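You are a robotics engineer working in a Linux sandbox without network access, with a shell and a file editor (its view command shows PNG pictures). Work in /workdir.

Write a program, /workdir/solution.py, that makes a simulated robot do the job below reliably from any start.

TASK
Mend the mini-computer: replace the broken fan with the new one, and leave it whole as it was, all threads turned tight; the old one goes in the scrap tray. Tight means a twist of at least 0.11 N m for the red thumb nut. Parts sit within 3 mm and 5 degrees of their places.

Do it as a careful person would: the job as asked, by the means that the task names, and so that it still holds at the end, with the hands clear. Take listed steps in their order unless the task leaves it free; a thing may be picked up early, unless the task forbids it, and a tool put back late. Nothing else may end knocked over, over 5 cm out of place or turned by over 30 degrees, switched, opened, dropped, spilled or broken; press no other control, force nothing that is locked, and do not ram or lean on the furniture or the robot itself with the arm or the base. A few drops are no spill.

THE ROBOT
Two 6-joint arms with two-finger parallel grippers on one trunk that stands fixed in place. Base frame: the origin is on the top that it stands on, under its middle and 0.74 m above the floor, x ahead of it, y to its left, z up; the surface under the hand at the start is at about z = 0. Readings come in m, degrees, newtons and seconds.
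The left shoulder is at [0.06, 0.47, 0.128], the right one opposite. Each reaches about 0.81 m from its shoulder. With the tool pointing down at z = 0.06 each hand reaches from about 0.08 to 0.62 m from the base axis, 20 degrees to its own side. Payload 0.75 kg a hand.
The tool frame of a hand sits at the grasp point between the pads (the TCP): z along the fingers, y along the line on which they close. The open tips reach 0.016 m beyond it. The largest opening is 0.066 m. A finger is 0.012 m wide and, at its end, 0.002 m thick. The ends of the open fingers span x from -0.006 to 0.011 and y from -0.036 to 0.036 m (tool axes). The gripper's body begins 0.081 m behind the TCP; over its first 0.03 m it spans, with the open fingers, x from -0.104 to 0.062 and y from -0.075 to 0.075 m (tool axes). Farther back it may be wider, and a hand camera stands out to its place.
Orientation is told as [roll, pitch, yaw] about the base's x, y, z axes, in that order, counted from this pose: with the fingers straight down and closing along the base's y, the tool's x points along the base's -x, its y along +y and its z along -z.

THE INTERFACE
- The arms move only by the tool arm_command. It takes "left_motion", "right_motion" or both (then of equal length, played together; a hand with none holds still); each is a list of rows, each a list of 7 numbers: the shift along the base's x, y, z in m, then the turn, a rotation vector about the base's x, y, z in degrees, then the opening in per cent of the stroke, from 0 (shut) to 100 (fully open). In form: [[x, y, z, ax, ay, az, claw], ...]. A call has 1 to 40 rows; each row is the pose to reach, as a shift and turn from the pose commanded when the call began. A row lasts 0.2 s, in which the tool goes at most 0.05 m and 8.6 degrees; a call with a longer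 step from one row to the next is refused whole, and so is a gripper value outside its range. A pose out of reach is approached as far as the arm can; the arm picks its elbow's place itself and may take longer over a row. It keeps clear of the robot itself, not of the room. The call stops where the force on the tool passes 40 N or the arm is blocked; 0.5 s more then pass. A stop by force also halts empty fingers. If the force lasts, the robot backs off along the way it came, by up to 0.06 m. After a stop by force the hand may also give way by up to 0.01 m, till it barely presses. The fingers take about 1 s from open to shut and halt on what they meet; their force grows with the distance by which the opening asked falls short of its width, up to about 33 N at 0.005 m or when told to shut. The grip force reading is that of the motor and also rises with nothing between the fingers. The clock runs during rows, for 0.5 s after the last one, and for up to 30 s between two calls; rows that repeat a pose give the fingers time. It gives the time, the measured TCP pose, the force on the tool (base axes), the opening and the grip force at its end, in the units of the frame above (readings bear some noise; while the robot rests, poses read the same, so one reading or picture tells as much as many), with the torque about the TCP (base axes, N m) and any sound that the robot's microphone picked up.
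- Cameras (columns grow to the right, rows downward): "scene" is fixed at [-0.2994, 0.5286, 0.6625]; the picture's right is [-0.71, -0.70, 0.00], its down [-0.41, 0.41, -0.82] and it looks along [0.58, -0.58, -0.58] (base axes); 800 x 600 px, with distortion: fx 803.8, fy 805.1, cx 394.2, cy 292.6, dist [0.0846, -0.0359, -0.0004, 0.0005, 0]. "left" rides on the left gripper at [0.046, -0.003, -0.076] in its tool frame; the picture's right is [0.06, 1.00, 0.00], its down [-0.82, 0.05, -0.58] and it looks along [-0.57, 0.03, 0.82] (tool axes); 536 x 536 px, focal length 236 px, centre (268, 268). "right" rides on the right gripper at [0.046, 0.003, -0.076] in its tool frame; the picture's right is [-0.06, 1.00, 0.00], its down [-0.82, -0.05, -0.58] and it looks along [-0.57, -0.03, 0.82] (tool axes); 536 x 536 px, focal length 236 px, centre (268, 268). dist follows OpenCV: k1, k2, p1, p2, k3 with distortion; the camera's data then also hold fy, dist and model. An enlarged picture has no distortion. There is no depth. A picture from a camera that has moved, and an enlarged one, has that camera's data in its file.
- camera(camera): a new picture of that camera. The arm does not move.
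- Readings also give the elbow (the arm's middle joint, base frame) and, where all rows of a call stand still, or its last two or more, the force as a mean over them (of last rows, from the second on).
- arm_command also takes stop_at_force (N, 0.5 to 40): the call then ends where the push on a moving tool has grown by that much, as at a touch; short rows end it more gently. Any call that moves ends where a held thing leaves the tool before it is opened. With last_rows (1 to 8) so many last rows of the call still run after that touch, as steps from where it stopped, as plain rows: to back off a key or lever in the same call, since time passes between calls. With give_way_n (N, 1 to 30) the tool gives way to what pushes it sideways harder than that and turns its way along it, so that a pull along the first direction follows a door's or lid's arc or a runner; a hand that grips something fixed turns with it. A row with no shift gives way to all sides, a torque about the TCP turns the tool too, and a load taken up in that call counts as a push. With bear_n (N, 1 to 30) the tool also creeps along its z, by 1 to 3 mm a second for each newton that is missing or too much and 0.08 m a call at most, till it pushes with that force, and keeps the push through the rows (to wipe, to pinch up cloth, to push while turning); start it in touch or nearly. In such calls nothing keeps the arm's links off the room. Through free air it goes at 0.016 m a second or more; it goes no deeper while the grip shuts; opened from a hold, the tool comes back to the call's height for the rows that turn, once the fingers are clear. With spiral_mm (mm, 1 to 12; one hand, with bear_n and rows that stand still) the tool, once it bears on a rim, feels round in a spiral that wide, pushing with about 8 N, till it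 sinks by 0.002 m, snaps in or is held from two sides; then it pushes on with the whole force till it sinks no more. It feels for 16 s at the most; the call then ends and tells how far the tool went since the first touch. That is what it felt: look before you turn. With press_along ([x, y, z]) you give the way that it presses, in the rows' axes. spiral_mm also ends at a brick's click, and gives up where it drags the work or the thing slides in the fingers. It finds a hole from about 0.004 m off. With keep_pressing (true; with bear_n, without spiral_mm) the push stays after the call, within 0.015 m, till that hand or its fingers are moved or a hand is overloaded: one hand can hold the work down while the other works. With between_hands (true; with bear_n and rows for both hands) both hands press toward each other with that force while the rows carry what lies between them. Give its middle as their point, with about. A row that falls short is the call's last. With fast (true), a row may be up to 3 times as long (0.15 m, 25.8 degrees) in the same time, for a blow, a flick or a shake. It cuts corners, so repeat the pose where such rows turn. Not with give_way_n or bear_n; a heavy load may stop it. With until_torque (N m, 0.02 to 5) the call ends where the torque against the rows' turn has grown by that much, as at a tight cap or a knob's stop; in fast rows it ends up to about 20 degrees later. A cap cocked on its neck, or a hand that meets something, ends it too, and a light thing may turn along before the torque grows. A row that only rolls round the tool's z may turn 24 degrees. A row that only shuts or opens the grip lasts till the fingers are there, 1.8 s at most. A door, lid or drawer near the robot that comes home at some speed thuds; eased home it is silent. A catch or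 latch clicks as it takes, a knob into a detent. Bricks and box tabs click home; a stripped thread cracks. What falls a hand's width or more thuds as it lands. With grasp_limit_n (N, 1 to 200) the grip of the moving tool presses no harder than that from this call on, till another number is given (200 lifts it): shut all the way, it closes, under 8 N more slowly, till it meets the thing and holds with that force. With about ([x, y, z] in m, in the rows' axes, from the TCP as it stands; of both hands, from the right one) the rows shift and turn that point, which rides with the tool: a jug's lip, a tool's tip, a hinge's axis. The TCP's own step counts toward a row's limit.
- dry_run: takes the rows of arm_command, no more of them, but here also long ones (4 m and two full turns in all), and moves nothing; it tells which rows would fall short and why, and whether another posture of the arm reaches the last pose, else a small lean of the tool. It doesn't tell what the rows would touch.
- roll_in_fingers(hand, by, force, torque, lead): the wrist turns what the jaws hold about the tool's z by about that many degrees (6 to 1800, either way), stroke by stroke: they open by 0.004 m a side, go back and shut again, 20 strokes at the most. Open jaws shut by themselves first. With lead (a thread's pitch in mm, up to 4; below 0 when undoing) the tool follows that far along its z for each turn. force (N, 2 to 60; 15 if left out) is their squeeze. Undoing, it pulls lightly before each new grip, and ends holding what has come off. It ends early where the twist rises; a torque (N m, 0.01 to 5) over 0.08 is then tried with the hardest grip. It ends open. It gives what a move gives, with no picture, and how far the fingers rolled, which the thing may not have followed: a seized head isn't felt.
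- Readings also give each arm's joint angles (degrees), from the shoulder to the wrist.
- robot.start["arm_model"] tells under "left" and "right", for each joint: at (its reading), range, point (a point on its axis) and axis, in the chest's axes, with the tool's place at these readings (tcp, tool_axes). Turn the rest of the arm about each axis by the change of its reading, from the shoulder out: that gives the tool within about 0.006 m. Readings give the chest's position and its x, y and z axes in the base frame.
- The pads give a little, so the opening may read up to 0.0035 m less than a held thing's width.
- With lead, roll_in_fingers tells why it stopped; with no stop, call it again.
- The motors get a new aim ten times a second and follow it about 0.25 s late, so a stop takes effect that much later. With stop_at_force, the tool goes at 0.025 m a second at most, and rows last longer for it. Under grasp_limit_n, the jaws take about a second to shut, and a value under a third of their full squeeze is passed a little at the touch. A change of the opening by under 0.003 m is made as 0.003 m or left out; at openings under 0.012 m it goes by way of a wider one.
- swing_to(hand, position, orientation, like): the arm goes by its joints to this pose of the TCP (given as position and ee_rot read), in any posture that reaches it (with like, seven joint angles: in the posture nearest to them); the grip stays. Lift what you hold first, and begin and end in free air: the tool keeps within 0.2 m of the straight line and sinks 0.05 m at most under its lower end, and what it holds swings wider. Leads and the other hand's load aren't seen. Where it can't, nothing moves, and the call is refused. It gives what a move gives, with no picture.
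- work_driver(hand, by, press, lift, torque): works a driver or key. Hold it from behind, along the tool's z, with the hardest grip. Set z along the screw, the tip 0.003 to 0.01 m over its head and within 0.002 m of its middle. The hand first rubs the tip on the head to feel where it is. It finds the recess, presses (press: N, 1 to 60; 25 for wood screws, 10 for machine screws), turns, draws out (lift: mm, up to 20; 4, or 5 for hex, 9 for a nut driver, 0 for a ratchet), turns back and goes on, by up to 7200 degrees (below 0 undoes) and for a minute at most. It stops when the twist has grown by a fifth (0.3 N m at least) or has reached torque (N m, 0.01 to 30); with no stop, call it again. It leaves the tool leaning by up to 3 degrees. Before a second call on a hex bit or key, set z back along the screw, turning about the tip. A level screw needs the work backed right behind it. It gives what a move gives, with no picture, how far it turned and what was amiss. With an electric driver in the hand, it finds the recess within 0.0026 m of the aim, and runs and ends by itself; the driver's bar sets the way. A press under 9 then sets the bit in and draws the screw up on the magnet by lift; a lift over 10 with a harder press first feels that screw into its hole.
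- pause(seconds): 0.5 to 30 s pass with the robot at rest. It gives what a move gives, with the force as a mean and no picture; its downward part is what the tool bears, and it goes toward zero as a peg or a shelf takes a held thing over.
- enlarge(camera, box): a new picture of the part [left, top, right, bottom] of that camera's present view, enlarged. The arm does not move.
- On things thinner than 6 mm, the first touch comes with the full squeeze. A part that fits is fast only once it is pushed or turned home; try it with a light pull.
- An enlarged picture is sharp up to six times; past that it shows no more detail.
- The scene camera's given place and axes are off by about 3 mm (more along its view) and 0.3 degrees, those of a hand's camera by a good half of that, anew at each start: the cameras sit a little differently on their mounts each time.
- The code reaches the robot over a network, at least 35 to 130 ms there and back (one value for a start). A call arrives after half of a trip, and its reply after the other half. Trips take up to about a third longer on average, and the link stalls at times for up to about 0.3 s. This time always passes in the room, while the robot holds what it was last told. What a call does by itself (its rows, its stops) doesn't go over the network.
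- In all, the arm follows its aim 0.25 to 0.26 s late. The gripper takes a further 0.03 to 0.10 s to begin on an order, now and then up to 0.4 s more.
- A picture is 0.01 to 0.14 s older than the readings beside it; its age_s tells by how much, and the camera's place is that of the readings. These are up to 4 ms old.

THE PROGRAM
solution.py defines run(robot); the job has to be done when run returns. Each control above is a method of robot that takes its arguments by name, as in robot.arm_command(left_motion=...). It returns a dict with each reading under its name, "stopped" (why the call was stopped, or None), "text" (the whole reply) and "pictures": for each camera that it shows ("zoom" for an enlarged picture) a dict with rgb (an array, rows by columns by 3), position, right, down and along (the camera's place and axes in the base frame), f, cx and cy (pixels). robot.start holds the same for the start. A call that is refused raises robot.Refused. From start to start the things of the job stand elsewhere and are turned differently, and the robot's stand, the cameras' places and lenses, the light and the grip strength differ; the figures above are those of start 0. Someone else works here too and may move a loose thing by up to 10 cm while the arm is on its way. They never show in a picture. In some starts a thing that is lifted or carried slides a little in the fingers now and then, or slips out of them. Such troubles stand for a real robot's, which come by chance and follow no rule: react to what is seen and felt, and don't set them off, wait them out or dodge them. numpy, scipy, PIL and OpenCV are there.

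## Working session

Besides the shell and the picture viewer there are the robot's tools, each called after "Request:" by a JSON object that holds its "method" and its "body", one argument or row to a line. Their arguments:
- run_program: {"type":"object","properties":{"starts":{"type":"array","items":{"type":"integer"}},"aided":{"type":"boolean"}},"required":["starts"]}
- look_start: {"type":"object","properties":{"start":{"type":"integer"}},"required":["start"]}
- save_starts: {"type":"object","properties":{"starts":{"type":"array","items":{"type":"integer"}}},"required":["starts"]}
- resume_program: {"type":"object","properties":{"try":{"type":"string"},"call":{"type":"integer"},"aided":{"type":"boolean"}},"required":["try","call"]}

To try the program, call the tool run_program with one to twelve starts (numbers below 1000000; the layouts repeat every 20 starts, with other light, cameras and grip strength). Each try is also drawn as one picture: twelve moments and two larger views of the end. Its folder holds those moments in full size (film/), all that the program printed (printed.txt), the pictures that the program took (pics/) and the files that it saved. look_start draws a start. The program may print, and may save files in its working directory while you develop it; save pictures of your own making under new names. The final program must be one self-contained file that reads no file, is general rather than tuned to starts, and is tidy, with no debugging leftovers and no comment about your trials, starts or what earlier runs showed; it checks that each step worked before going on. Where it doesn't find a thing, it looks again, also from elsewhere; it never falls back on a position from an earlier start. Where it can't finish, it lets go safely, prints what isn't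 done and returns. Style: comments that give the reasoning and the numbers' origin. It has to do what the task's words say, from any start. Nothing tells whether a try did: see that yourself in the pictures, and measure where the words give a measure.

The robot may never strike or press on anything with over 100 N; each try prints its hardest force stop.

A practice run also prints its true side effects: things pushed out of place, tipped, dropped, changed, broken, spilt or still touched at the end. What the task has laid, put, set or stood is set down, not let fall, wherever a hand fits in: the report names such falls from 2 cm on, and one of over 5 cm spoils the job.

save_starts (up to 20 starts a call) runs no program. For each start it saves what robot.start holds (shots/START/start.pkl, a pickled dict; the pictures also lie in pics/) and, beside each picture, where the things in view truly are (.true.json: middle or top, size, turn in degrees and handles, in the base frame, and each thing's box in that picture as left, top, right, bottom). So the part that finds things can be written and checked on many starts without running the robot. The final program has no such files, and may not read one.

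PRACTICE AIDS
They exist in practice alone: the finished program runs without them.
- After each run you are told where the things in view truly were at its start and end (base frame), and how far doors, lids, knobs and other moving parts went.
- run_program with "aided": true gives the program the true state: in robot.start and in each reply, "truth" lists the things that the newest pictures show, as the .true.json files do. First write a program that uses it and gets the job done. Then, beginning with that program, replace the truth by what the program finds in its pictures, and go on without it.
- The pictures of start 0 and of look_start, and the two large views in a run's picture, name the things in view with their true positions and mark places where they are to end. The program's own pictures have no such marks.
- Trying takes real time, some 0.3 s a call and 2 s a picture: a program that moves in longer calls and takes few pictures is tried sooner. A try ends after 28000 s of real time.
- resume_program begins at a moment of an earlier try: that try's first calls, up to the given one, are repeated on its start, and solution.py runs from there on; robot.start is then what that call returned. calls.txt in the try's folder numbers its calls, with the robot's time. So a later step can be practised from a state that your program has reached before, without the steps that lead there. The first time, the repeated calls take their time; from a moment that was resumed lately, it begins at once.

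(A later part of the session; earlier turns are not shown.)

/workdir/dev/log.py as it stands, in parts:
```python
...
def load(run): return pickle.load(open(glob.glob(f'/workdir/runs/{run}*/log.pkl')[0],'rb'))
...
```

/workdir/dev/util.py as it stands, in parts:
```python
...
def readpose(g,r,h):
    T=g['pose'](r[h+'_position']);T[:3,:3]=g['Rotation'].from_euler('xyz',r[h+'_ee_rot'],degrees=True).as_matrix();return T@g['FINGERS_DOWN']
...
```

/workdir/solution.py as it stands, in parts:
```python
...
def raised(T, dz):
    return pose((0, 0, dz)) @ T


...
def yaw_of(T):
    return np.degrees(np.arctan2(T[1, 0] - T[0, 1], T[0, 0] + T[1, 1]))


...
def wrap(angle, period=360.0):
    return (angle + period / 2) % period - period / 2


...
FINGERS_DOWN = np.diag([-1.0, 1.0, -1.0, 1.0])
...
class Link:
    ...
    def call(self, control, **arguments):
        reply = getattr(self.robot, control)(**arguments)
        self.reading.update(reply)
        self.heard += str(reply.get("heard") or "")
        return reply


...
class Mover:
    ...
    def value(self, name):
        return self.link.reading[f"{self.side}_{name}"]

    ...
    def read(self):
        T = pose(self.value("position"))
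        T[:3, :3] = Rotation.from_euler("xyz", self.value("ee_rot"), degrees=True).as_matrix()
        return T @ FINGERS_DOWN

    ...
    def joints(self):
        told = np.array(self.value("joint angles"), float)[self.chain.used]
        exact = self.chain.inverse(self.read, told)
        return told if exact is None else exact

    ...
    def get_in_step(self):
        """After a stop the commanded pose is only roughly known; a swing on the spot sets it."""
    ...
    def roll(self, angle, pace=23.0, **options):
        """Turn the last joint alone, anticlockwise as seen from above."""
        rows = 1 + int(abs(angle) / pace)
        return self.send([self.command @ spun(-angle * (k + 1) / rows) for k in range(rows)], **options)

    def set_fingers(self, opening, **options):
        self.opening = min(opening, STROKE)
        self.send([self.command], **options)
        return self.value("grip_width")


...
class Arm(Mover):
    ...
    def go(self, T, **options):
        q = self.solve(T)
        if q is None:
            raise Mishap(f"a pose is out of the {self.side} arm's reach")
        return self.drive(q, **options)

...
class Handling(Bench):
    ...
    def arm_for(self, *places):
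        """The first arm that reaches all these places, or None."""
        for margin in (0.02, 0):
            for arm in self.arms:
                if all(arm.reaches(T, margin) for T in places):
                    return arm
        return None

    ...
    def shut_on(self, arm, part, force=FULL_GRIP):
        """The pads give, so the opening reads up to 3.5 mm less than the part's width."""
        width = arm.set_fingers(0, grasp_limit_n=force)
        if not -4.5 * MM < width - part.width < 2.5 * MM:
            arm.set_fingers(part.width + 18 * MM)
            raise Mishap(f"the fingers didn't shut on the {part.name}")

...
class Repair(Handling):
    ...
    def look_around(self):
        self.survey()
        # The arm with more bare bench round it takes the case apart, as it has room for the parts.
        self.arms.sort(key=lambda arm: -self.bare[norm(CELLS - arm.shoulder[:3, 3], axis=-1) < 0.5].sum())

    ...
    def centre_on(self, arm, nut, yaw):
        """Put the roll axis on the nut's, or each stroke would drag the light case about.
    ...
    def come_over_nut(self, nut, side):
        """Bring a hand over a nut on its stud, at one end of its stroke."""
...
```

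View /workdir/runs/020_start0/film.png

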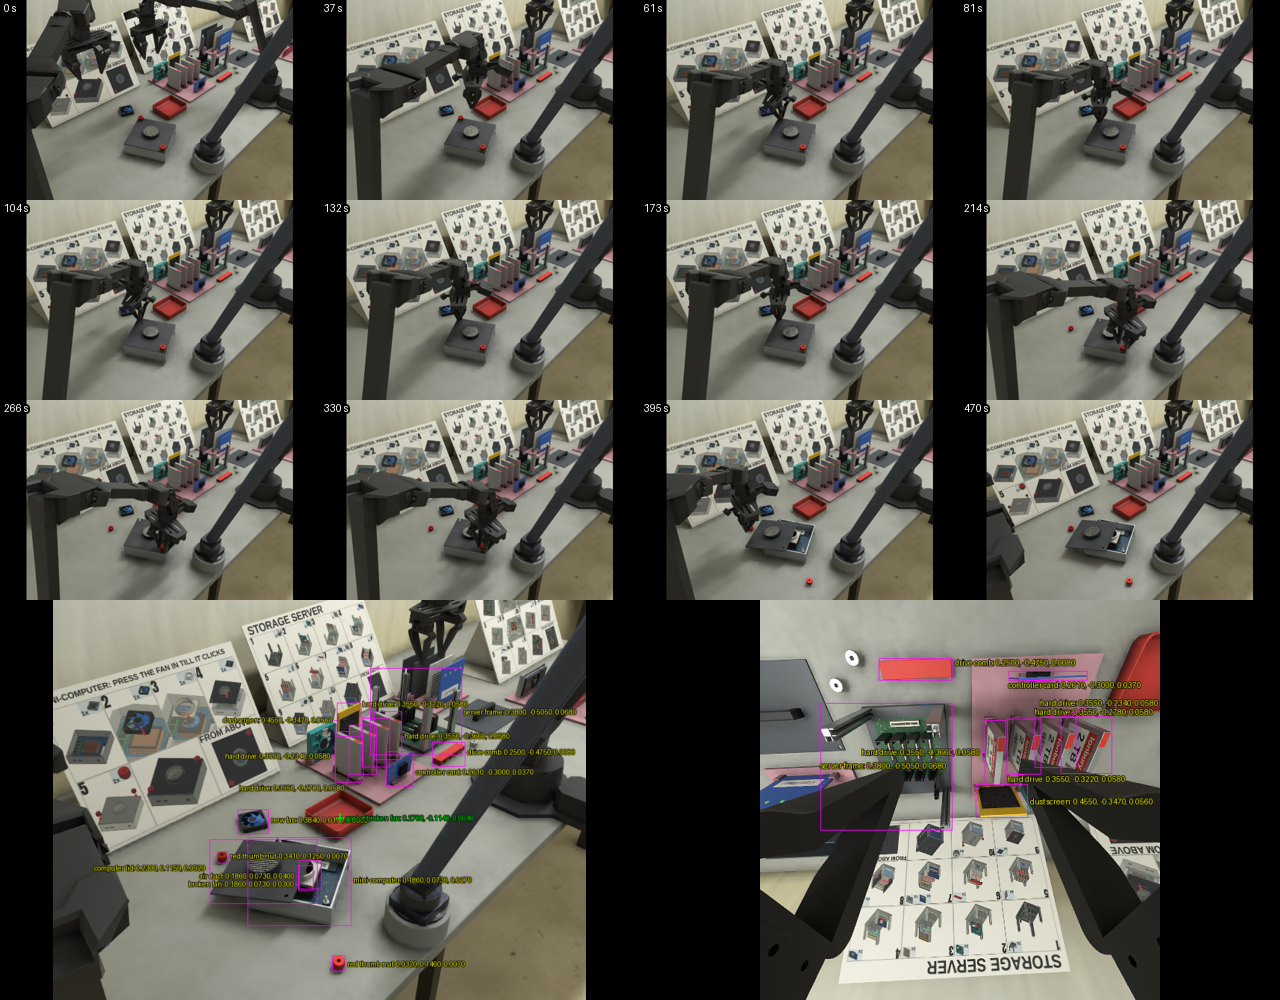

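```bash
cd /workdir && cat > w/tight.py <<'E'
import sys;sys.path.insert(0,'/workdir/dev')
from log import *
for run in sys.argv[1:]:
    L=load(run);C=[e for e in L if e['kind']=='call']
    idx=[i for i,e in enumerate(C) if 'until_torque' in e['args'] and e['r'].get('stopped')]
    for i in idx:
        print(run,'stop at',C[i]['n'])
        js=[j for j in range(i-14,min(i+3,len(C))) if C[j]['control']=='arm_command' and ('roll' in C[j]['where'] or 'set_fingers' in C[j]['where'] or j>i)]
        for j in js:
            e=C[j];r=e['r'];h='left' if 'left_motion' in e['args'] else 'right';T=readpose(G,r,h)
            tr=e['truth'] or []
            s=''
            for t in tr:
                if t['name'] in('red thumb nut','mini-computer'):
                    m=t.get('middle') or t.get('top')
                    if t['name']=='mini-computer' or norm(np.array(m[:2])-T[:2,3])<0.03: s+=' | %s %s %s'%(t['name'][-4:],np.round(np.array(m)*1e3,1).tolist(),t.get('turn'))
            print(' ',e['n'],e['where'].split('/')[-1][:6],'q6 %.1f'%r[h+'_joint angles'][6],'Tz %.2f'%r[h+'_torque'][2],'w%.1f f%.0f'%(r[h+'_grip_width']*1e3,r[h+'_finger_force']),(r['stopped'] or '')[:110],s)
E
python3 - <<'E'
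import pickle
L=pickle.load(open('/workdir/runs/020_start5/log.pkl','rb'))
C=[e for e in L if e['kind']=='call']
print(C[-10]['truth'])
E
python3 w/tight.py 020_start5 020_start7 020_start3
```

```text
[{'name': 'mini-computer', 'centre': [0.246, 0.178, 0.027], 'size': [0.14, 0.14, 0.053], 'yaw': -90.0, 'tilt': 0, 'foot_top_z': [0.0, 0.053]}, {'name': 'air duct', 'centre': [0.246, 0.178, 0.041], 'size': [0.055, 0.055, 0.017], 'yaw': -90.0, 'tilt': 0, 'foot_top_z': [0.032, 0.049]}, {'name': 'computer lid', 'centre': [0.246, 0.179, 0.051], 'size': [0.14, 0.14, 0.017], 'yaw': -90.0, 'tilt': 0, 'foot_top_z': [0.042, 0.059]}, {'name': 'new fan', 'centre': [0.246, 0.178, 0.03], 'size': [0.05, 0.05, 0.012], 'yaw': 0.0, 'tilt': 0, 'foot_top_z': [0.024, 0.036]}, {'name': 'red thumb nut', 'centre': [0.188, 0.236, 0.052], 'size': [0.018, 0.018, 0.014], 'yaw': 58.0, 'tilt': 0, 'foot_top_z': [0.045, 0.059]}, {'name': 'red thumb nut', 'centre': [0.303, 0.12, 0.052], 'size': [0.018, 0.018, 0.014], 'yaw': 106.0, 'tilt': 0, 'foot_top_z': [0.045, 0.059]}, {'name': 'broken fan', 'centre': [0.189, -0.015, 0.01], 'size': [0.05, 0.05, 0.012], 'yaw': -139.0, 'tilt': 0, 'foot_top_z': [0.004, 0.016]}, {'name': 'scrap tray', 'top': [0.187, -0.014, 0.004], 'size': [0.104, 0.089], 'yaw': 42.0}, {'name': 'scrap tray', 'centre': [0.187, -0.014, 0.013], 'size': [0.11, 0.095, 0.026], 'yaw': 42.0, 'tilt': 0, 'foot_top_z': [0.0, 0.026]}, {'name': 'server frame', 'centre': [0.33, -0.405, 0.068], 'size': [0.134, 0.17, 0.135], 'yaw': -90.0, 'tilt': 0, 'foot_top_z': [0.0, 0.135]}, {'name': 'hard drive', 'centre': [0.305, -0.266, 0.058], 'size': [0.009, 0.07, 0.1], 'yaw': -90.0, 'tilt': 0, 'foot_top_z': [0.008, 0.108]}, {'name': 'hard drive', 'centre': [0.305, -0.134, 0.058], 'size': [0.009, 0.07, 0.1], 'yaw':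 -90.0, 'tilt': 0, 'foot_top_z': [0.008, 0.108]}, {'name': 'drive comb', 'centre': [0.2, -0.375, 0.008], 'size': [0.1, 0.022, 0.015], 'yaw': -90.0, 'tilt': 0, 'foot_top_z': [0.0, 0.015]}, {'name': 'repair leaflet', 'centre': [0.566, 0.217, 0.133], 'size': [0.42, 0.193, 0.265], 'yaw': -96.0, 'tilt': 0, 'foot_top_z': [0.0, 0.265]}, {'name': 'front panel', 'centre': [0.362, -0.615, 0.064], 'size': [0.109, 0.003, 0.111], 'yaw': -90.0, 'tilt': 0, 'foot_top_z': [0.008, 0.119]}, {'name': 'hard drive', 'centre': [0.305, -0.222, 0.058], 'size': [0.009, 0.07, 0.1], 'yaw': -90.0, 'tilt': 0, 'foot_top_z': [0.008, 0.108]}]
020_start5 stop at 730Traceback (most recent call last):
  File "/workdir/w/tight.py", line 16, in <module>
    if t['name']=='mini-computer' or norm(np.array(m[:2])-T[:2,3])<0.03: s+=' | %s %s %s'%(t['name'][-4:],np.round(np.array(m)*1e3,1).tolist(),t.get('turn'))
                                                                                                                   ~~~~~~~~~~~^~~~
TypeError: unsupported operand type(s) for *: 'NoneType' and 'float'
```

```bash
cd /workdir && sed -i "s/m=t.get('middle') or t.get('top')/m=t['centre']/; s/t.get('turn')/t['yaw']/" w/tight.py && python3 w/tight.py 020_start5 020_start7 020_start3 | cut -c1-260; ls runs/020_start5; tail -5 runs/020_start5/calls.txt | cut -c1-300
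```

```text
020_start5 stop at 730
  716 set_fi q6 -101.9 Tz -0.05 w29.2 f0   | uter [245.0, 176.0, 27.0] -92.0 |  nut [189.0, 236.0, 53.0] -8.0
  717 roll q6 57.8 Tz 0.02 w29.2 f0   | uter [245.0, 176.0, 27.0] -92.0 |  nut [189.0, 236.0, 53.0] -8.0
  719 set_fi q6 57.8 Tz -0.03 w17.0 f16   | uter [245.0, 176.0, 27.0] -92.0 |  nut [189.0, 236.0, 53.0] -8.0
  720 roll q6 -101.1 Tz -0.02 w17.0 f16   | uter [245.0, 176.0, 27.0] -92.0 |  nut [189.0, 236.0, 52.0] -168.0
  721 set_fi q6 -101.5 Tz -0.01 w29.2 f0   | uter [245.0, 176.0, 27.0] -92.0 |  nut [189.0, 236.0, 52.0] -168.0
  722 roll q6 57.9 Tz 0.01 w29.2 f0   | uter [245.0, 176.0, 27.0] -92.0 |  nut [189.0, 236.0, 52.0] -168.0
  724 set_fi q6 57.7 Tz 0.01 w16.3 f16   | uter [245.0, 176.0, 27.0] -92.0 |  nut [189.0, 236.0, 52.0] -168.0
  725 roll q6 -100.7 Tz 0.11 w17.0 f15   | uter [245.0, 176.0, 27.0] -92.0 |  nut [189.0, 236.0, 52.0] 61.0
  726 set_fi q6 -101.7 Tz -0.02 w29.9 f0   | uter [245.0, 176.0, 27.0] -92.0 |  nut [189.0, 236.0, 52.0] 61.0
  727 roll q6 57.5 Tz -0.02 w29.9 f0   | uter [245.0, 176.0, 27.0] -92.0 |  nut [189.0, 236.0, 52.0] 61.0
  729 set_fi q6 58.2 Tz -0.02 w16.0 f13   | uter [245.0, 176.0, 27.0] -92.0 |  nut [189.0, 236.0, 52.0] 61.0
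  730 roll q6 5.0 Tz -0.23 w15.0 f14 stopped in row 3 (left hand): the torque grew by the amount asked; the commanded pose is now the measured one  | uter [246.0, 174.0, 27.0] -92.0 |  nut [190.0, 234.0, 52.0] 57.0
  731 set_fi q6 5.9 Tz -0.02 w29.9 f0   | uter [246.0, 174.0, 27.0] -92.0 |  nut [190.0, 234.0, 52.0] 57.0
  732 screw_ q6 7.5 Tz 0.00 w29.9 f0   | uter [246.0, 174.0, 27.0] -92.0 |  nut [190.0, 234.0, 52.0] 57.0
020_start5 stop at 911
  897 roll q6 -147.0 Tz 0.03 w16.0 f16   | uter [246.0, 178.0, 27.0] -90.0 |  nut [304.0, 120.0, 52.0] -137.0
  898 set_fi q6 -147.6 Tz -0.05 w28.9 f0   | uter [246.0, 178.0, 27.0] -90.0 |  nut [304.0, 120.0, 52.0] -138.0
  899 roll q6 12.1 Tz 0.01 w28.9 f0   | uter [246.0, 178.0, 27.0] -90.0 |  nut [304.0, 120.0, 52.0] -138.0
  903 set_fi q6 12.2 Tz 0.01 w17.3 f13   | uter [246.0, 178.0, 27.0] -90.0 |  nut [304.0, 120.0, 52.0] -138.0
  904 roll q6 -147.0 Tz 0.11 w16.3 f16   | uter [246.0, 178.0, 27.0] -90.0 |  nut [303.0, 120.0, 52.0] 106.0
  905 set_fi q6 -147.6 Tz 0.01 w29.2 f0   | uter [246.0, 178.0, 27.0] -90.0 |  nut [303.0, 120.0, 52.0] 106.0
  906 roll q6 11.8 Tz -0.01 w29.2 f0   | uter [246.0, 178.0, 27.0] -90.0 |  nut [303.0, 120.0, 52.0] 106.0
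  910 set_fi q6 12.5 Tz -0.01 w16.3 f16   | uter [246.0, 178.0, 27.0] -90.0 |  nut [303.0, 120.0, 52.0] 106.0
  911 roll q6 -16.3 Tz -0.10 w15.6 f12 stopped in row 3 (left hand): the torque grew by the amount asked; the commanded pose is now the measured one  | uter [246.0, 178.0, 27.0] -90.0 |  nut [304.0, 120.0, 52.0] 99.0
  912 set_fi q6 -15.5 Tz -0.01 w29.6 f0   | uter [246.0, 178.0, 27.0] -90.0 |  nut [304.0, 120.0, 52.0] 99.0
  913 screw_ q6 -14.2 Tz 0.02 w29.6 f0   | uter [246.0, 178.0, 27.0] -90.0 |  nut [304.0, 120.0, 52.0] 99.0
020_start7 stop at 694
  684 set_fi q6 24.0 Tz -0.01 w16.6 f12   | uter [387.0, 154.0, 27.0] -82.0 |  nut [452.0, 104.0, 52.0] -49.0
  685 roll q6 -135.2 Tz 0.07 w17.0 f16   | uter [387.0, 154.0, 27.0] -82.0 |  nut [452.0, 104.0, 52.0] -178.0
  686 set_fi q6 -135.8 Tz 0.02 w29.1 f0   | uter [387.0, 154.0, 27.0] -82.0 |  nut [452.0, 104.0, 52.0] -178.0
  687 roll q6 23.5 Tz 0.00 w29.0 f0   | uter [387.0, 154.0, 27.0] -83.0 |  nut [452.0, 104.0, 52.0] -179.0
  693 set_fi q6 23.8 Tz -0.04 w16.2 f16   | uter [387.0, 154.0, 27.0] -83.0 |  nut [452.0, 104.0, 52.0] -179.0
  694 roll q6 15.7 Tz -0.09 w16.3 f14 stopped in row 3 (left hand): the torque grew by the amount asked; the commanded pose is now the measured one  | uter [388.0, 154.0, 27.0] -83.0 |  nut [453.0, 103.0, 52.0] 177.0
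  695 set_fi q6 16.1 Tz 0.00 w29.1 f0   | uter [388.0, 154.0, 27.0] -83.0 |  nut [453.0, 103.0, 52.0] 177.0
  696 screw_ q6 16.2 Tz -0.01 w29.1 f0   | uter [388.0, 154.0, 27.0] -83.0 |  nut [453.0, 103.0, 52.0] 177.0
020_start7 stop at 849
  835 roll q6 -92.9 Tz 0.00 w16.0 f16   | uter [387.0, 154.0, 27.0] -83.0 |  nut [322.0, 205.0, 52.0] -162.0
  836 set_fi q6 -93.5 Tz -0.01 w30.1 f0   | uter [387.0, 154.0, 27.0] -83.0 |  nut [322.0, 205.0, 52.0] -162.0
  837 roll q6 66.5 Tz 0.02 w30.1 f0   | uter [387.0, 154.0, 27.0] -83.0 |  nut [322.0, 205.0, 52.0] -162.0
  841 set_fi q6 66.9 Tz 0.02 w17.1 f16   | uter [387.0, 155.0, 27.0] -83.0 |  nut [322.0, 205.0, 52.0] -162.0
  842 roll q6 -91.8 Tz 0.12 w16.3 f13   | uter [387.0, 155.0, 27.0] -83.0 |  nut [322.0, 206.0, 52.0] 76.0
  843 set_fi q6 -93.0 Tz 0.03 w29.4 f0   | uter [387.0, 155.0, 27.0] -83.0 |  nut [322.0, 206.0, 52.0] 76.0
  844 roll q6 66.4 Tz -0.08 w29.1 f0   | uter [387.0, 155.0, 27.0] -83.0 |  nut [322.0, 206.0, 52.0] 76.0
  848 set_fi q6 66.9 Tz -0.03 w17.0 f16   | uter [387.0, 155.0, 27.0] -83.0 |  nut [322.0, 206.0, 52.0] 76.0
  849 roll q6 -93.6 Tz 0.01 w0.0 f26 stopped in row 7 (left hand): the held thing left the tool; the commanded pose is now the measured one  | uter [384.0, 155.0, 27.0] -81.0 |  nut [318.0, 203.0, 52.0] 58.0
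  850 set_fi q6 -93.6 Tz -0.01 w30.1 f0   | uter [384.0, 155.0, 27.0] -81.0 |  nut [318.0, 203.0, 52.0] 58.0
  851 screw_ q6 -93.7 Tz -0.01 w30.1 f0   | uter [384.0, 155.0, 27.0] -81.0 |  nut [318.0, 203.0, 52.0] 58.0
020_start3 stop at 725
  711 roll q6 -145.4 Tz 0.06 w16.1 f15   | uter [409.0, 176.0, 27.0] -41.0 |  nut [490.0, 182.0, 52.0] 155.0
  712 set_fi q6 -146.0 Tz -0.02 w29.9 f0   | uter [409.0, 176.0, 27.0] -41.0 |  nut [490.0, 182.0, 52.0] 155.0
  713 roll q6 13.3 Tz -0.05 w29.9 f0   | uter [409.0, 176.0, 27.0] -41.0 |  nut [490.0, 182.0, 52.0] 155.0
  717 set_fi q6 13.8 Tz 0.00 w17.3 f13   | uter [409.0, 176.0, 27.0] -41.0 |  nut [490.0, 182.0, 52.0] 155.0
  718 roll q6 -145.5 Tz 0.10 w16.1 f13   | uter [409.0, 176.0, 27.0] -41.0 |  nut [490.0, 182.0, 52.0] 21.0
  719 set_fi q6 -145.6 Tz 0.00 w29.2 f0   | uter [409.0, 176.0, 27.0] -41.0 |  nut [490.0, 182.0, 52.0] 21.0
  720 roll q6 13.0 Tz -0.01 w29.2 f0   | uter [408.0, 177.0, 27.0] -41.0 |  nut [490.0, 183.0, 52.0] 21.0
  724 set_fi q6 13.8 Tz 0.01 w17.3 f12   | uter [408.0, 177.0, 27.0] -41.0 |  nut [490.0, 183.0, 52.0] 21.0
  725 roll q6 -146.4 Tz 0.02 w0.0 f26 stopped in row 7 (left hand): the held thing left the tool; the commanded pose is now the measured one  | uter [401.0, 180.0, 27.0] -37.0 |  nut [482.0, 191.0, 52.0] -7.0
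  726 set_fi q6 -146.4 Tz 0.01 w29.9 f0   | uter [401.0, 180.0, 27.0] -37.0 |  nut [482.0, 191.0, 52.0] -7.0
  727 screw_ q6 -146.5 Tz 0.00 w29.9 f0   | uter [401.0, 180.0, 27.0] -37.0 |  nut [482.0, 191.0, 52.0] -7.0
020_start3 stop at 885
  871 roll q6 108.7 Tz 0.05 w29.0 f0   | uter [400.0, 181.0, 27.0] -38.0 |  nut [319.0, 170.0, 52.0] -37.0
  875 set_fi q6 109.0 Tz -0.05 w17.0 f16   | uter [400.0, 181.0, 27.0] -38.0 |  nut [319.0, 170.0, 52.0] -37.0
  876 roll q6 -49.9 Tz 0.13 w16.6 f16   | uter [400.0, 181.0, 27.0] -38.0 |  nut [319.0, 170.0, 52.0] -158.0
  877 set_fi q6 -51.0 Tz 0.00 w29.4 f0   | uter [400.0, 181.0, 27.0] -38.0 |  nut [319.0, 170.0, 52.0] -158.0
  878 roll q6 108.7 Tz 0.03 w29.4 f0   | uter [400.0, 181.0, 27.0] -38.0 |  nut [319.0, 170.0, 52.0] -158.0
  884 set_fi q6 108.6 Tz -0.04 w16.8 f16   | uter [400.0, 181.0, 27.0] -38.0 |  nut [319.0, 170.0, 52.0] -158.0
  885 roll q6 -50.5 Tz 0.00 w0.0 f25 stopped in row 7 (left hand): the held thing left the tool; the commanded pose is now the measured one  | uter [403.0, 177.0, 27.0] -35.0 |  nut [322.0, 162.0, 52.0] -161.0
  886 set_fi q6 -50.4 Tz 0.04 w29.9 f0   | uter [403.0, 177.0, 27.0] -35.0 |  nut [322.0, 162.0, 52.0] -161.0
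  887 screw_ q6 -50.5 Tz -0.03 w29.9 f0   | uter [403.0, 177.0, 27.0] -35.0 |  nut [322.0, 162.0, 52.0] -161.0
calls.txt
film
film.png
log.pkl
pics
printed.txt
solution.py
912 970.4 s arm_command
913 971.3 s arm_command
914 972.1 s swing_to
915 973.5 s arm_command
916 976.2 s arm_command
```

```bash
cd /workdir && cat dev/build.py; ls dev; cat > dev/exp_tight.py <<'E'
def _run(robot):
    R=Repair(robot);R.look_around()
    for nut in R.nuts[:2]:
        if not R.arm_for(nut.pose): continue
        arm,yaw=R.come_over_nut(nut,0)
        def row(tag):
            r=R.link.call('pause',seconds=0.5);t=[t for t in r['truth'] if t['name']=='red thumb nut' and norm(np.array(t['centre'][:2])-arm.read[:2,3])<0.03];c=[t for t in r['truth'] if t['name']=='mini-computer']
            dq=wrap(yaw_of(arm.command@FINGERS_DOWN)-yaw_of(arm.read@FINGERS_DOWN))
            open('tight.txt','a').write('%s q %.1f dq %.2f Tz %.3f w %.1f f %.0f nut %s case %s %s\n'%(tag,arm.joints[5],dq,arm.value('torque')[2],arm.value('grip_width')*1e3,arm.value('finger_force'),t and t[0]['yaw'],c and (c[0]['yaw'],c[0]['centre'][:2]),R.link.heard))
        R.centre_on(arm,nut,yaw);R.shut_on(arm,nut);row('shut')
        for k in range(12): arm.roll(2 if k<5 else 8);row('undo')
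        if nut is R.nuts[0]:
            for k in range(30): arm.roll(-4);row('do')
            arm.set_fingers(0.03);row('open')
        else:
            arm.set_fingers(0.03);row('open')
            r=R.link.call('roll_in_fingers',hand=arm.side,by=-180,force=15,torque=0.15,lead=0.8);open('tight.txt','a').write(r['text'][:600]+'\n');row('rif')
            arm.command_known=False;arm.get_in_step()
            R.centre_on(arm,nut,yaw);R.shut_on(arm,nut);row('shut')
            for k in range(12): arm.roll(-2);row('do')
            arm.set_fingers(0.03);row('open')
        arm.go(raised(arm.tool,0.04))
E
python3 dev/build.py dev/hook.py dev/exp_tight.py; tail -32 solution.py | head -12
```

```text
"""build.py [extra files...]: concatenates src into solution.py, then the extras"""
import glob,sys
s=''.join(open(f).read() for f in sorted(glob.glob('/workdir/src/*.py')))
for f in sys.argv[1:]: s+='\n'+open(f).read()
open('/workdir/solution.py','w').write(s);compile(s,'solution.py','exec');print(len(s.split('\n')),'lines')
acc.py
base0.py
bench.py
build.py
fit0.py
fits.py
hook.py
kin0.py
lib0.py
log.py
mont.py
refit.py
util.py
x0.py
1503 lines
def _m(self,*a): _mi(self,*a);LOG.append(dict(kind='mishap',why=str(a),where=_where()))
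Mishap.__init__=_m
_sv=Bench.survey
def _s(self): _sv(self);LOG.append(dict(kind='map',bare=np.packbits(self.bare),poses={t.name+str(i):t.pose.copy() for i,t in enumerate(self.things)}))
Bench.survey=_s
def run(robot):
    try: _run(robot)
    finally:
        pickle.dump(LOG,open('log.pkl','wb'));print('real %.0f s, fits %.0f s'%(time.time()-_T0,sum(e['t'] for e in LOG if e['kind']=='fit')))

def _run(robot):
    R=Repair(robot);R.look_around()
```

Request:
{"method": "run_program", "body": {
  "starts": [5,3],
  "aided": true
}}

```text
start 5: the program ran to its end; ended at 222 s after 184 calls; force stops 0; side effects: none; picture: runs/021_start5/film.png
truly, at the start (base frame, m): mini-computer middle [0.245, 0.173, 0.027], turned -89.0 degrees; air duct middle [0.245, 0.173, 0.041], turned -89.0 degrees; computer lid middle [0.245, 0.173, 0.051], turned -89.0 degrees; new fan middle [0.38, 0.227, 0.006], turned -65.0 degrees; red thumb nut middle [0.186, 0.23, 0.052], turned -89.0 degrees; red thumb nut middle [0.304, 0.116, 0.052], turned -89.0 degrees; broken fan middle [0.245, 0.173, 0.03], turned -89.0 degrees; scrap tray top [0.187, -0.014, 0.004], turned 42.0 degrees; server frame middle [0.33, -0.405, 0.068], turned -90.0 degrees; vented panel middle [0.399, -0.615, 0.064], turned -90.0 degrees; front panel middle [0.362, -0.615, 0.064], turned -90.0 degrees; panel holder middle [0.418, -0.615, 0.014], turned -90.0 degrees; server leaflet middle [0.594, -0.345, 0.133], turned -90.0 degrees; hard drive middle [0.305, -0.266, 0.058], turned -90.0 degrees; dust screen middle [0.405, -0.247, 0.056], turned -90.0 degrees; hard drive middle [0.305, -0.222, 0.058], turned -90.0 degrees
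truly, at the end (base frame, m): mini-computer middle [0.245, 0.173, 0.027], turned -89.0 degrees; air duct middle [0.245, 0.173, 0.041], turned -89.0 degrees; computer lid middle [0.245, 0.173, 0.051], turned -89.0 degrees; new fan middle [0.38, 0.227, 0.006], turned -65.0 degrees; red thumb nut middle [0.186, 0.23, 0.052], turned -120.0 degrees; red thumb nut middle [0.304, 0.116, 0.052], turned 131.0 degrees; broken fan middle [0.245, 0.173, 0.03], turned -89.0 degrees; scrap tray top [0.187, -0.014, 0.004], turned 42.0 degrees; scrap tray middle [0.187, -0.014, 0.013], turned 42.0 degrees; server frame middle [0.33, -0.405, 0.068], turned -90.0 degrees; hard drive middle [0.305, -0.266, 0.058], turned -90.0 degrees; hard drive middle [0.305, -0.134, 0.058], turned -90.0 degrees; drive comb middle [0.2, -0.375, 0.008], turned -90.0 degrees; repair leaflet middle [0.566, 0.217, 0.133], turned -96.0 degrees; front panel middle [0.362, -0.615, 0.064], turned -90.0 degrees; hard drive middle [0.305, -0.222, 0.058], turned -90.0 degrees
real 393 s, fits 29 s

start 3: the program ran to its end; ended at 252 s after 190 calls; force stops 0; side effects: none; picture: runs/021_start3/film.png
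truly, at the start (base frame, m): mini-computer middle [0.41, 0.174, 0.027], turned -42.0 degrees; air duct middle [0.41, 0.174, 0.041], turned -42.0 degrees; computer lid middle [0.41, 0.174, 0.051], turned -42.0 degrees; new fan middle [0.249, 0.113, 0.006], turned 17.0 degrees; red thumb nut middle [0.328, 0.169, 0.052], turned -42.0 degrees; red thumb nut middle [0.492, 0.179, 0.052], turned -42.0 degrees; broken fan middle [0.41, 0.174, 0.03], turned -42.0 degrees; scrap tray top [0.339, -0.113, 0.004], turned 31.0 degrees; scrap tray middle [0.339, -0.113, 0.013], turned 31.0 degrees; hard drive middle [0.355, -0.234, 0.058], turned -90.0 degrees; hard drive middle [0.355, -0.278, 0.058], turned -90.0 degrees; server fan middle [0.455, -0.253, 0.048], turned -90.0 degrees; hard drive middle [0.355, -0.322, 0.058], turned -90.0 degrees; controller card middle [0.261, -0.3, 0.037], turned -90.0 degrees; repair leaflet middle [0.633, 0.028, 0.133], turned -90.0 degrees; drive holder middle [0.368, -0.3, 0.012], turned -90.0 degrees
truly, at the end (base frame, m): mini-computer middle [0.409, 0.173, 0.027], turned -42.0 degrees; air duct middle [0.409, 0.173, 0.041], turned -42.0 degrees; computer lid middle [0.409, 0.173, 0.051], turned -42.0 degrees; new fan middle [0.249, 0.113, 0.006], turned 17.0 degrees; red thumb nut middle [0.327, 0.169, 0.052], turned -179.0 degrees; red thumb nut middle [0.491, 0.178, 0.052], turned -82.0 degrees; broken fan middle [0.409, 0.173, 0.03], turned -42.0 degrees; scrap tray top [0.339, -0.113, 0.004], turned 31.0 degrees; hard drive middle [0.355, -0.366, 0.058], turned -90.0 degrees; hard drive middle [0.355, -0.322, 0.058], turned -90.0 degrees; drive comb middle [0.25, -0.475, 0.008], turned -90.0 degrees; controller card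 middle [0.261, -0.3, 0.037], turned -90.0 degrees; hard drive middle [0.355, -0.278, 0.058], turned -90.0 degrees; server frame middle [0.38, -0.505, 0.068], turned -90.0 degrees; dust screen middle [0.455, -0.347, 0.056], turned -90.0 degrees; hard drive middle [0.355, -0.234, 0.058], turned -90.0 degrees
real 448 s, fits 31 s
```

```bash
cd /workdir && for s in 5 3; do grep -v '^left\|^right\|^chest\|^time' runs/021_start$s/tight.txt | sed 's/ nut / n/; s/ case (/ c/; s/, \[.*\])//' | cut -c1-230; echo; done
```

```text
shut q -21.8 dq -0.12 Tz 0.010 w 16.7 f 32 n-89.0 c-89.0 
undo q -20.0 dq 0.18 Tz -0.020 w 16.7 f 33 n-88.0 c-89.0 
undo q -17.9 dq 0.18 Tz 0.020 w 16.7 f 33 n-86.0 c-89.0 
undo q -16.3 dq 0.58 Tz -0.020 w 16.7 f 34 n-84.0 c-89.0 
undo q -14.0 dq 0.28 Tz -0.020 w 16.7 f 33 n-82.0 c-89.0 
undo q -12.4 dq 0.68 Tz -0.020 w 16.7 f 33 n-81.0 c-89.0 
undo q -4.2 dq 0.48 Tz -0.060 w 16.7 f 33 n-73.0 c-89.0 
undo q 3.7 dq 0.47 Tz -0.050 w 16.7 f 33 n-65.0 c-89.0 
undo q 11.6 dq 0.67 Tz -0.070 w 16.7 f 33 n-57.0 c-89.0 
undo q 19.7 dq 0.58 Tz -0.050 w 16.7 f 33 n-49.0 c-89.0 
undo q 27.5 dq 0.68 Tz -0.060 w 16.7 f 33 n-41.0 c-89.0 
undo q 35.4 dq 0.69 Tz -0.040 w 16.7 f 33 n-33.0 c-89.0 
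undo q 43.2 dq 0.99 Tz -0.080 w 16.7 f 33 n-25.0 c-89.0 
do q 40.7 dq -0.51 Tz 0.100 w 16.7 f 33 n-28.0 c-89.0 
do q 36.1 dq -0.11 Tz 0.000 w 16.7 f 33 n-32.0 c-89.0 
do q 32.6 dq -0.52 Tz 0.050 w 16.7 f 33 n-36.0 c-89.0 
do q 28.0 dq -0.02 Tz -0.020 w 16.7 f 33 n-40.0 c-89.0 
do q 24.6 dq -0.52 Tz 0.070 w 16.7 f 33 n-44.0 c-89.0 
do q 20.3 dq -0.23 Tz 0.050 w 16.7 f 32 n-48.0 c-89.0 
do q 15.9 dq 0.17 Tz -0.050 w 16.7 f 33 n-53.0 c-89.0 
do q 12.7 dq -0.63 Tz 0.030 w 16.7 f 33 n-56.0 c-89.0 
do q 8.4 dq -0.23 Tz 0.010 w 16.7 f 34 n-60.0 c-89.0 
do q 4.2 dq -0.03 Tz -0.030 w 16.7 f 33 n-65.0 c-89.0 
do q 1.1 dq -0.72 Tz 0.050 w 16.7 f 33 n-68.0 c-89.0 
do q -3.6 dq -0.22 Tz -0.040 w 16.7 f 33 n-72.0 c-89.0 
do q -7.7 dq -0.12 Tz -0.030 w 16.7 f 32 n-76.0 c-89.0 
do q -11.8 dq -0.12 Tz 0.040 w 16.7 f 33 n-80.0 c-89.0 
do q -15.0 dq -0.72 Tz 0.060 w 16.7 f 33 n-84.0 c-89.0 
do q -19.4 dq -0.51 Tz 0.070 w 16.7 f 33 n-88.0 c-89.0 
do q -23.0 dq -0.71 Tz 0.070 w 16.7 f 33 n-92.0 c-89.0 
do q -27.0 dq -0.71 Tz 0.100 w 16.7 f 33 n-96.0 c-89.0 
do q -31.0 dq -0.70 Tz 0.060 w 16.7 f 33 n-100.0 c-89.0 
do q -35.4 dq -0.50 Tz 0.080 w 16.7 f 32 n-104.0 c-89.0 
do q -38.7 dq -1.09 Tz 0.100 w 16.7 f 33 n-108.0 c-89.0 
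do q -42.9 dq -0.89 Tz 0.100 w 16.7 f 33 n-112.0 c-89.0 
do q -46.4 dq -1.29 Tz 0.170 w 16.7 f 34 n-115.0 c-89.0 
do q -50.6 dq -1.28 Tz 0.150 w 16.7 f 33 n-119.0 c-89.0 
do q -54.0 dq -1.78 Tz 0.190 w 16.7 f 33 n-119.0 c-89.0 
do q -58.8 dq -1.07 Tz 0.130 w 16.7 f 33 n-120.0 c-89.0 
do q -62.4 dq -1.18 Tz 0.110 w 16.7 f 33 n-120.0 c-89.0 
do q -67.2 dq -0.47 Tz 0.040 w 16.7 f 34 n-120.0 c-89.0 
do q -71.3 dq -0.47 Tz 0.000 w 16.3 f 33 n-120.0 c-89.0 
do q -75.7 dq 0.03 Tz 0.020 w 15.6 f 33 n-120.0 c-89.0 
open q -75.8 dq -0.06 Tz -0.020 w 29.9 f 0 n-120.0 c-89.0 
shut q 32.7 dq 0.23 Tz -0.010 w 15.6 f 33 n-89.0 c-89.0 
undo q 34.4 dq 0.53 Tz 0.030 w 15.6 f 33 n-88.0 c-89.0 
undo q 36.5 dq 0.43 Tz -0.010 w 15.6 f 33 n-86.0 c-89.0 
undo q 38.2 dq 0.83 Tz -0.030 w 15.6 f 33 n-84.0 c-89.0 
undo q 40.2 dq 0.83 Tz -0.020 w 15.6 f 33 n-82.0 c-89.0 
undo q 42.5 dq 0.54 Tz 0.000 w 15.6 f 33 n-80.0 c-89.0 
undo q 50.3 dq 0.74 Tz -0.020 w 15.6 f 33 n-72.0 c-89.0 
undo q 58.1 dq 0.85 Tz -0.110 w 15.6 f 33 n-64.0 c-89.0 
undo q 66.2 dq 0.76 Tz -0.040 w 15.6 f 33 n-56.0 c-89.0 
undo q 74.2 dq 0.77 Tz -0.020 w 15.6 f 33 n-48.0 c-89.0 
undo q 82.2 dq 0.68 Tz -0.050 w 15.6 f 33 n-40.0 c-89.0 
undo q 90.6 dq 0.38 Tz -0.020 w 15.6 f 33 n-32.0 c-89.0 
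undo q 98.5 dq 0.39 Tz -0.050 w 15.6 f 33 n-24.0 c-89.0 
open q 98.6 dq 0.39 Tz 0.000 w 29.6 f 0 n-24.0 c-89.0 
rif q 98.1 dq 0.79 Tz -0.040 w 46.2 f 0 n155.0 c-89.0 
shut q 32.5 dq -0.11 Tz 0.030 w 16.7 f 33 n154.0 c-89.0 
do q 30.9 dq -0.51 Tz 0.040 w 16.7 f 33 n153.0 c-89.0 
do q 28.8 dq -0.41 Tz 0.070 w 16.7 f 33 n151.0 c-89.0 
do q 26.7 dq -0.31 Tz 0.030 w 16.7 f 34 n149.0 c-89.0 
do q 24.8 dq -0.42 Tz 0.050 w 16.7 f 33 n147.0 c-89.0 
do q 22.8 dq -0.32 Tz 0.060 w 16.7 f 33 n145.0 c-89.0 
do q 20.8 dq -0.42 Tz 0.020 w 16.7 f 32 n143.0 c-89.0 
do q 18.6 dq -0.22 Tz -0.010 w 16.7 f 33 n140.0 c-89.0 
do q 16.9 dq -0.52 Tz 0.060 w 16.7 f 33 n139.0 c-89.0 
do q 15.0 dq -0.52 Tz 0.080 w 16.7 f 33 n137.0 c-89.0 
do q 12.8 dq -0.32 Tz 0.020 w 16.7 f 33 n135.0 c-89.0 
do q 10.8 dq -0.42 Tz 0.060 w 16.7 f 33 n133.0 c-89.0 
do q 8.9 dq -0.42 Tz 0.060 w 16.7 f 33 n131.0 c-89.0 
open q 8.7 dq -0.22 Tz 0.020 w 29.9 f 0 n131.0 c-89.0 

shut q -66.6 dq 0.14 Tz -0.020 w 15.9 f 33 n-40.0 c-41.0 
undo q -64.9 dq 0.23 Tz -0.060 w 15.9 f 32 n-38.0 c-41.0 
undo q -62.9 dq 0.23 Tz -0.010 w 15.9 f 33 n-35.0 c-41.0 
undo q -60.8 dq 0.13 Tz -0.050 w 15.6 f 33 n-33.0 c-41.0 
undo q -58.8 dq 0.14 Tz -0.060 w 15.6 f 33 n-30.0 c-41.0 
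undo q -56.5 dq -0.07 Tz -0.050 w 15.6 f 33 n-28.0 c-41.0 
undo q -48.6 dq -0.06 Tz 0.000 w 15.6 f 33 n-20.0 c-41.0 
undo q -40.5 dq -0.16 Tz -0.050 w 15.6 f 33 n-11.0 c-41.0 
undo q -32.6 dq -0.05 Tz -0.040 w 15.6 f 33 n-3.0 c-41.0 
undo q -24.8 dq 0.16 Tz -0.040 w 15.6 f 33 n5.0 c-41.0 
undo q -16.5 dq -0.13 Tz -0.080 w 15.6 f 33 n13.0 c-41.0 
undo q -8.9 dq 0.27 Tz -0.070 w 15.6 f 33 n21.0 c-41.0 
undo q -0.5 dq -0.12 Tz -0.080 w 15.6 f 33 n29.0 c-41.0 
do q -4.0 dq -0.52 Tz 0.020 w 15.6 f 33 n26.0 c-41.0 
do q -8.3 dq -0.23 Tz 0.000 w 15.6 f 33 n22.0 c-41.0 
do q -12.0 dq -0.63 Tz 0.000 w 15.6 f 33 n18.0 c-41.0 
do q -15.7 dq -0.73 Tz 0.030 w 15.6 f 33 n14.0 c-41.0 
do q -20.1 dq -0.34 Tz 0.040 w 15.6 f 33 n10.0 c-41.0 
do q -24.2 dq -0.24 Tz 0.040 w 15.6 f 33 n6.0 c-41.0 
do q -27.8 dq -0.75 Tz 0.020 w 15.6 f 33 n3.0 c-41.0 
do q -32.0 dq -0.45 Tz 0.020 w 15.6 f 33 n-1.0 c-41.0 
do q -36.3 dq -0.15 Tz 0.040 w 15.6 f 33 n-6.0 c-42.0 
do q -40.2 dq -0.36 Tz 0.020 w 15.6 f 33 n-9.0 c-41.0 
do q -43.7 dq -0.76 Tz -0.010 w 15.6 f 33 n-13.0 c-41.0 
do q -48.0 dq -0.56 Tz -0.010 w 15.6 f 33 n-17.0 c-41.0 
do q -51.8 dq -0.77 Tz 0.000 w 15.6 f 33 n-21.0 c-41.0 
do q -55.9 dq -0.56 Tz 0.040 w 15.6 f 33 n-25.0 c-41.0 
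do q -60.1 dq -0.26 Tz -0.010 w 15.6 f 33 n-29.0 c-42.0 
do q -63.8 dq -0.77 Tz 0.060 w 15.6 f 33 n-32.0 c-41.0 
do q -67.9 dq -0.56 Tz 0.040 w 15.6 f 33 n-36.0 c-42.0 
do q -71.9 dq -0.56 Tz 0.070 w 15.6 f 33 n-40.0 c-41.0 
do q -75.6 dq -0.86 Tz 0.060 w 15.6 f 33 n-44.0 c-41.0 
do q -79.9 dq -0.66 Tz 0.040 w 15.6 f 34 n-48.0 c-41.0 
do q -83.5 dq -0.86 Tz 0.070 w 15.6 f 33 n-52.0 c-42.0 
do q -87.3 dq -1.15 Tz 0.080 w 15.6 f 34 n-55.0 c-41.0 
do q -91.6 dq -0.85 Tz 0.080 w 15.6 f 33 n-59.0 c-41.0 
do q -95.4 dq -0.95 Tz 0.110 w 15.6 f 33 n-63.0 c-42.0 
do q -99.4 dq -1.04 Tz 0.110 w 15.6 f 33 n-66.0 c-42.0 
do q -103.1 dq -1.24 Tz 0.140 w 15.6 f 33 n-70.0 c-42.0 
do q -107.1 dq -1.23 Tz 0.190 w 15.6 f 33 n-73.0 c-42.0 
do q -110.8 dq -1.53 Tz 0.150 w 15.6 f 33 n-76.0 c-42.0 
do q -114.7 dq -1.63 Tz 0.210 w 15.9 f 33 n-79.0 c-42.0 
do q -118.7 dq -1.62 Tz 0.220 w 15.9 f 33 n-82.0 c-42.0 
open q -118.6 dq -1.73 Tz -0.030 w 29.9 f 0 n-82.0 c-42.0 
shut q 8.5 dq -0.09 Tz -0.060 w 16.8 f 33 n-42.0 c-42.0 
undo q 10.2 dq 0.21 Tz 0.000 w 16.8 f 33 n-40.0 c-42.0 
undo q 11.7 dq 0.71 Tz -0.090 w 16.8 f 33 n-39.0 c-42.0 
undo q 14.4 dq 0.12 Tz -0.010 w 16.8 f 33 n-36.0 c-42.0 
undo q 15.8 dq 0.72 Tz -0.040 w 16.8 f 33 n-35.0 c-42.0 
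undo q 17.7 dq 0.72 Tz -0.060 w 16.8 f 33 n-33.0 c-42.0 
undo q 26.1 dq 0.42 Tz -0.040 w 16.8 f 33 n-25.0 c-42.0 
undo q 34.0 dq 0.52 Tz 0.010 w 16.8 f 33 n-17.0 c-42.0 
undo q 41.9 dq 0.62 Tz -0.010 w 16.8 f 33 n-9.0 c-42.0 
undo q 50.2 dq 0.31 Tz 0.030 w 16.8 f 34 n0.0 c-42.0 
undo q 57.9 dq 0.60 Tz 0.010 w 16.8 f 33 n7.0 c-42.0 
undo q 65.8 dq 0.69 Tz 0.000 w 16.8 f 33 n15.0 c-42.0 
undo q 74.3 dq 0.28 Tz -0.010 w 16.8 f 33 n24.0 c-42.0 
open q 74.3 dq 0.19 Tz -0.050 w 29.9 f 0 n24.0 c-42.0 
rif q 133.5 dq -59.14 Tz 0.010 w 28.1 f 0 n-161.0 c-42.0 
shut q 8.3 dq -0.03 Tz -0.060 w 16.1 f 33 n-161.0 c-42.0 
do q 6.3 dq -0.03 Tz -0.020 w 15.9 f 33 n-160.0 c-42.0 
do q 4.4 dq -0.13 Tz -0.060 w 15.9 f 33 n-162.0 c-42.0 
do q 2.6 dq -0.33 Tz -0.010 w 15.9 f 34 n-163.0 c-42.0 
do q 0.4 dq -0.14 Tz 0.000 w 15.9 f 33 n-165.0 c-42.0 
do q -1.4 dq -0.34 Tz -0.010 w 15.6 f 33 n-165.0 c-42.0 
do q -3.5 dq -0.24 Tz 0.010 w 15.6 f 33 n-167.0 c-42.0 
do q -5.5 dq -0.24 Tz 0.030 w 15.6 f 33 n-169.0 c-42.0 
do q -7.4 dq -0.34 Tz 0.010 w 15.6 f 33 n-171.0 c-42.0 
do q -9.2 dq -0.55 Tz 0.020 w 15.6 f 32 n-173.0 c-42.0 
do q -11.5 dq -0.25 Tz 0.020 w 15.6 f 33 n-175.0 c-42.0 
do q -13.3 dq -0.45 Tz 0.050 w 15.6 f 33 n-177.0 c-42.0 
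do q -15.8 dq -0.06 Tz 0.030 w 15.6 f 33 n-179.0 c-42.0 
open q -15.8 dq 0.04 Tz 0.010 w 29.7 f 0 n-179.0 c-42.0 
```

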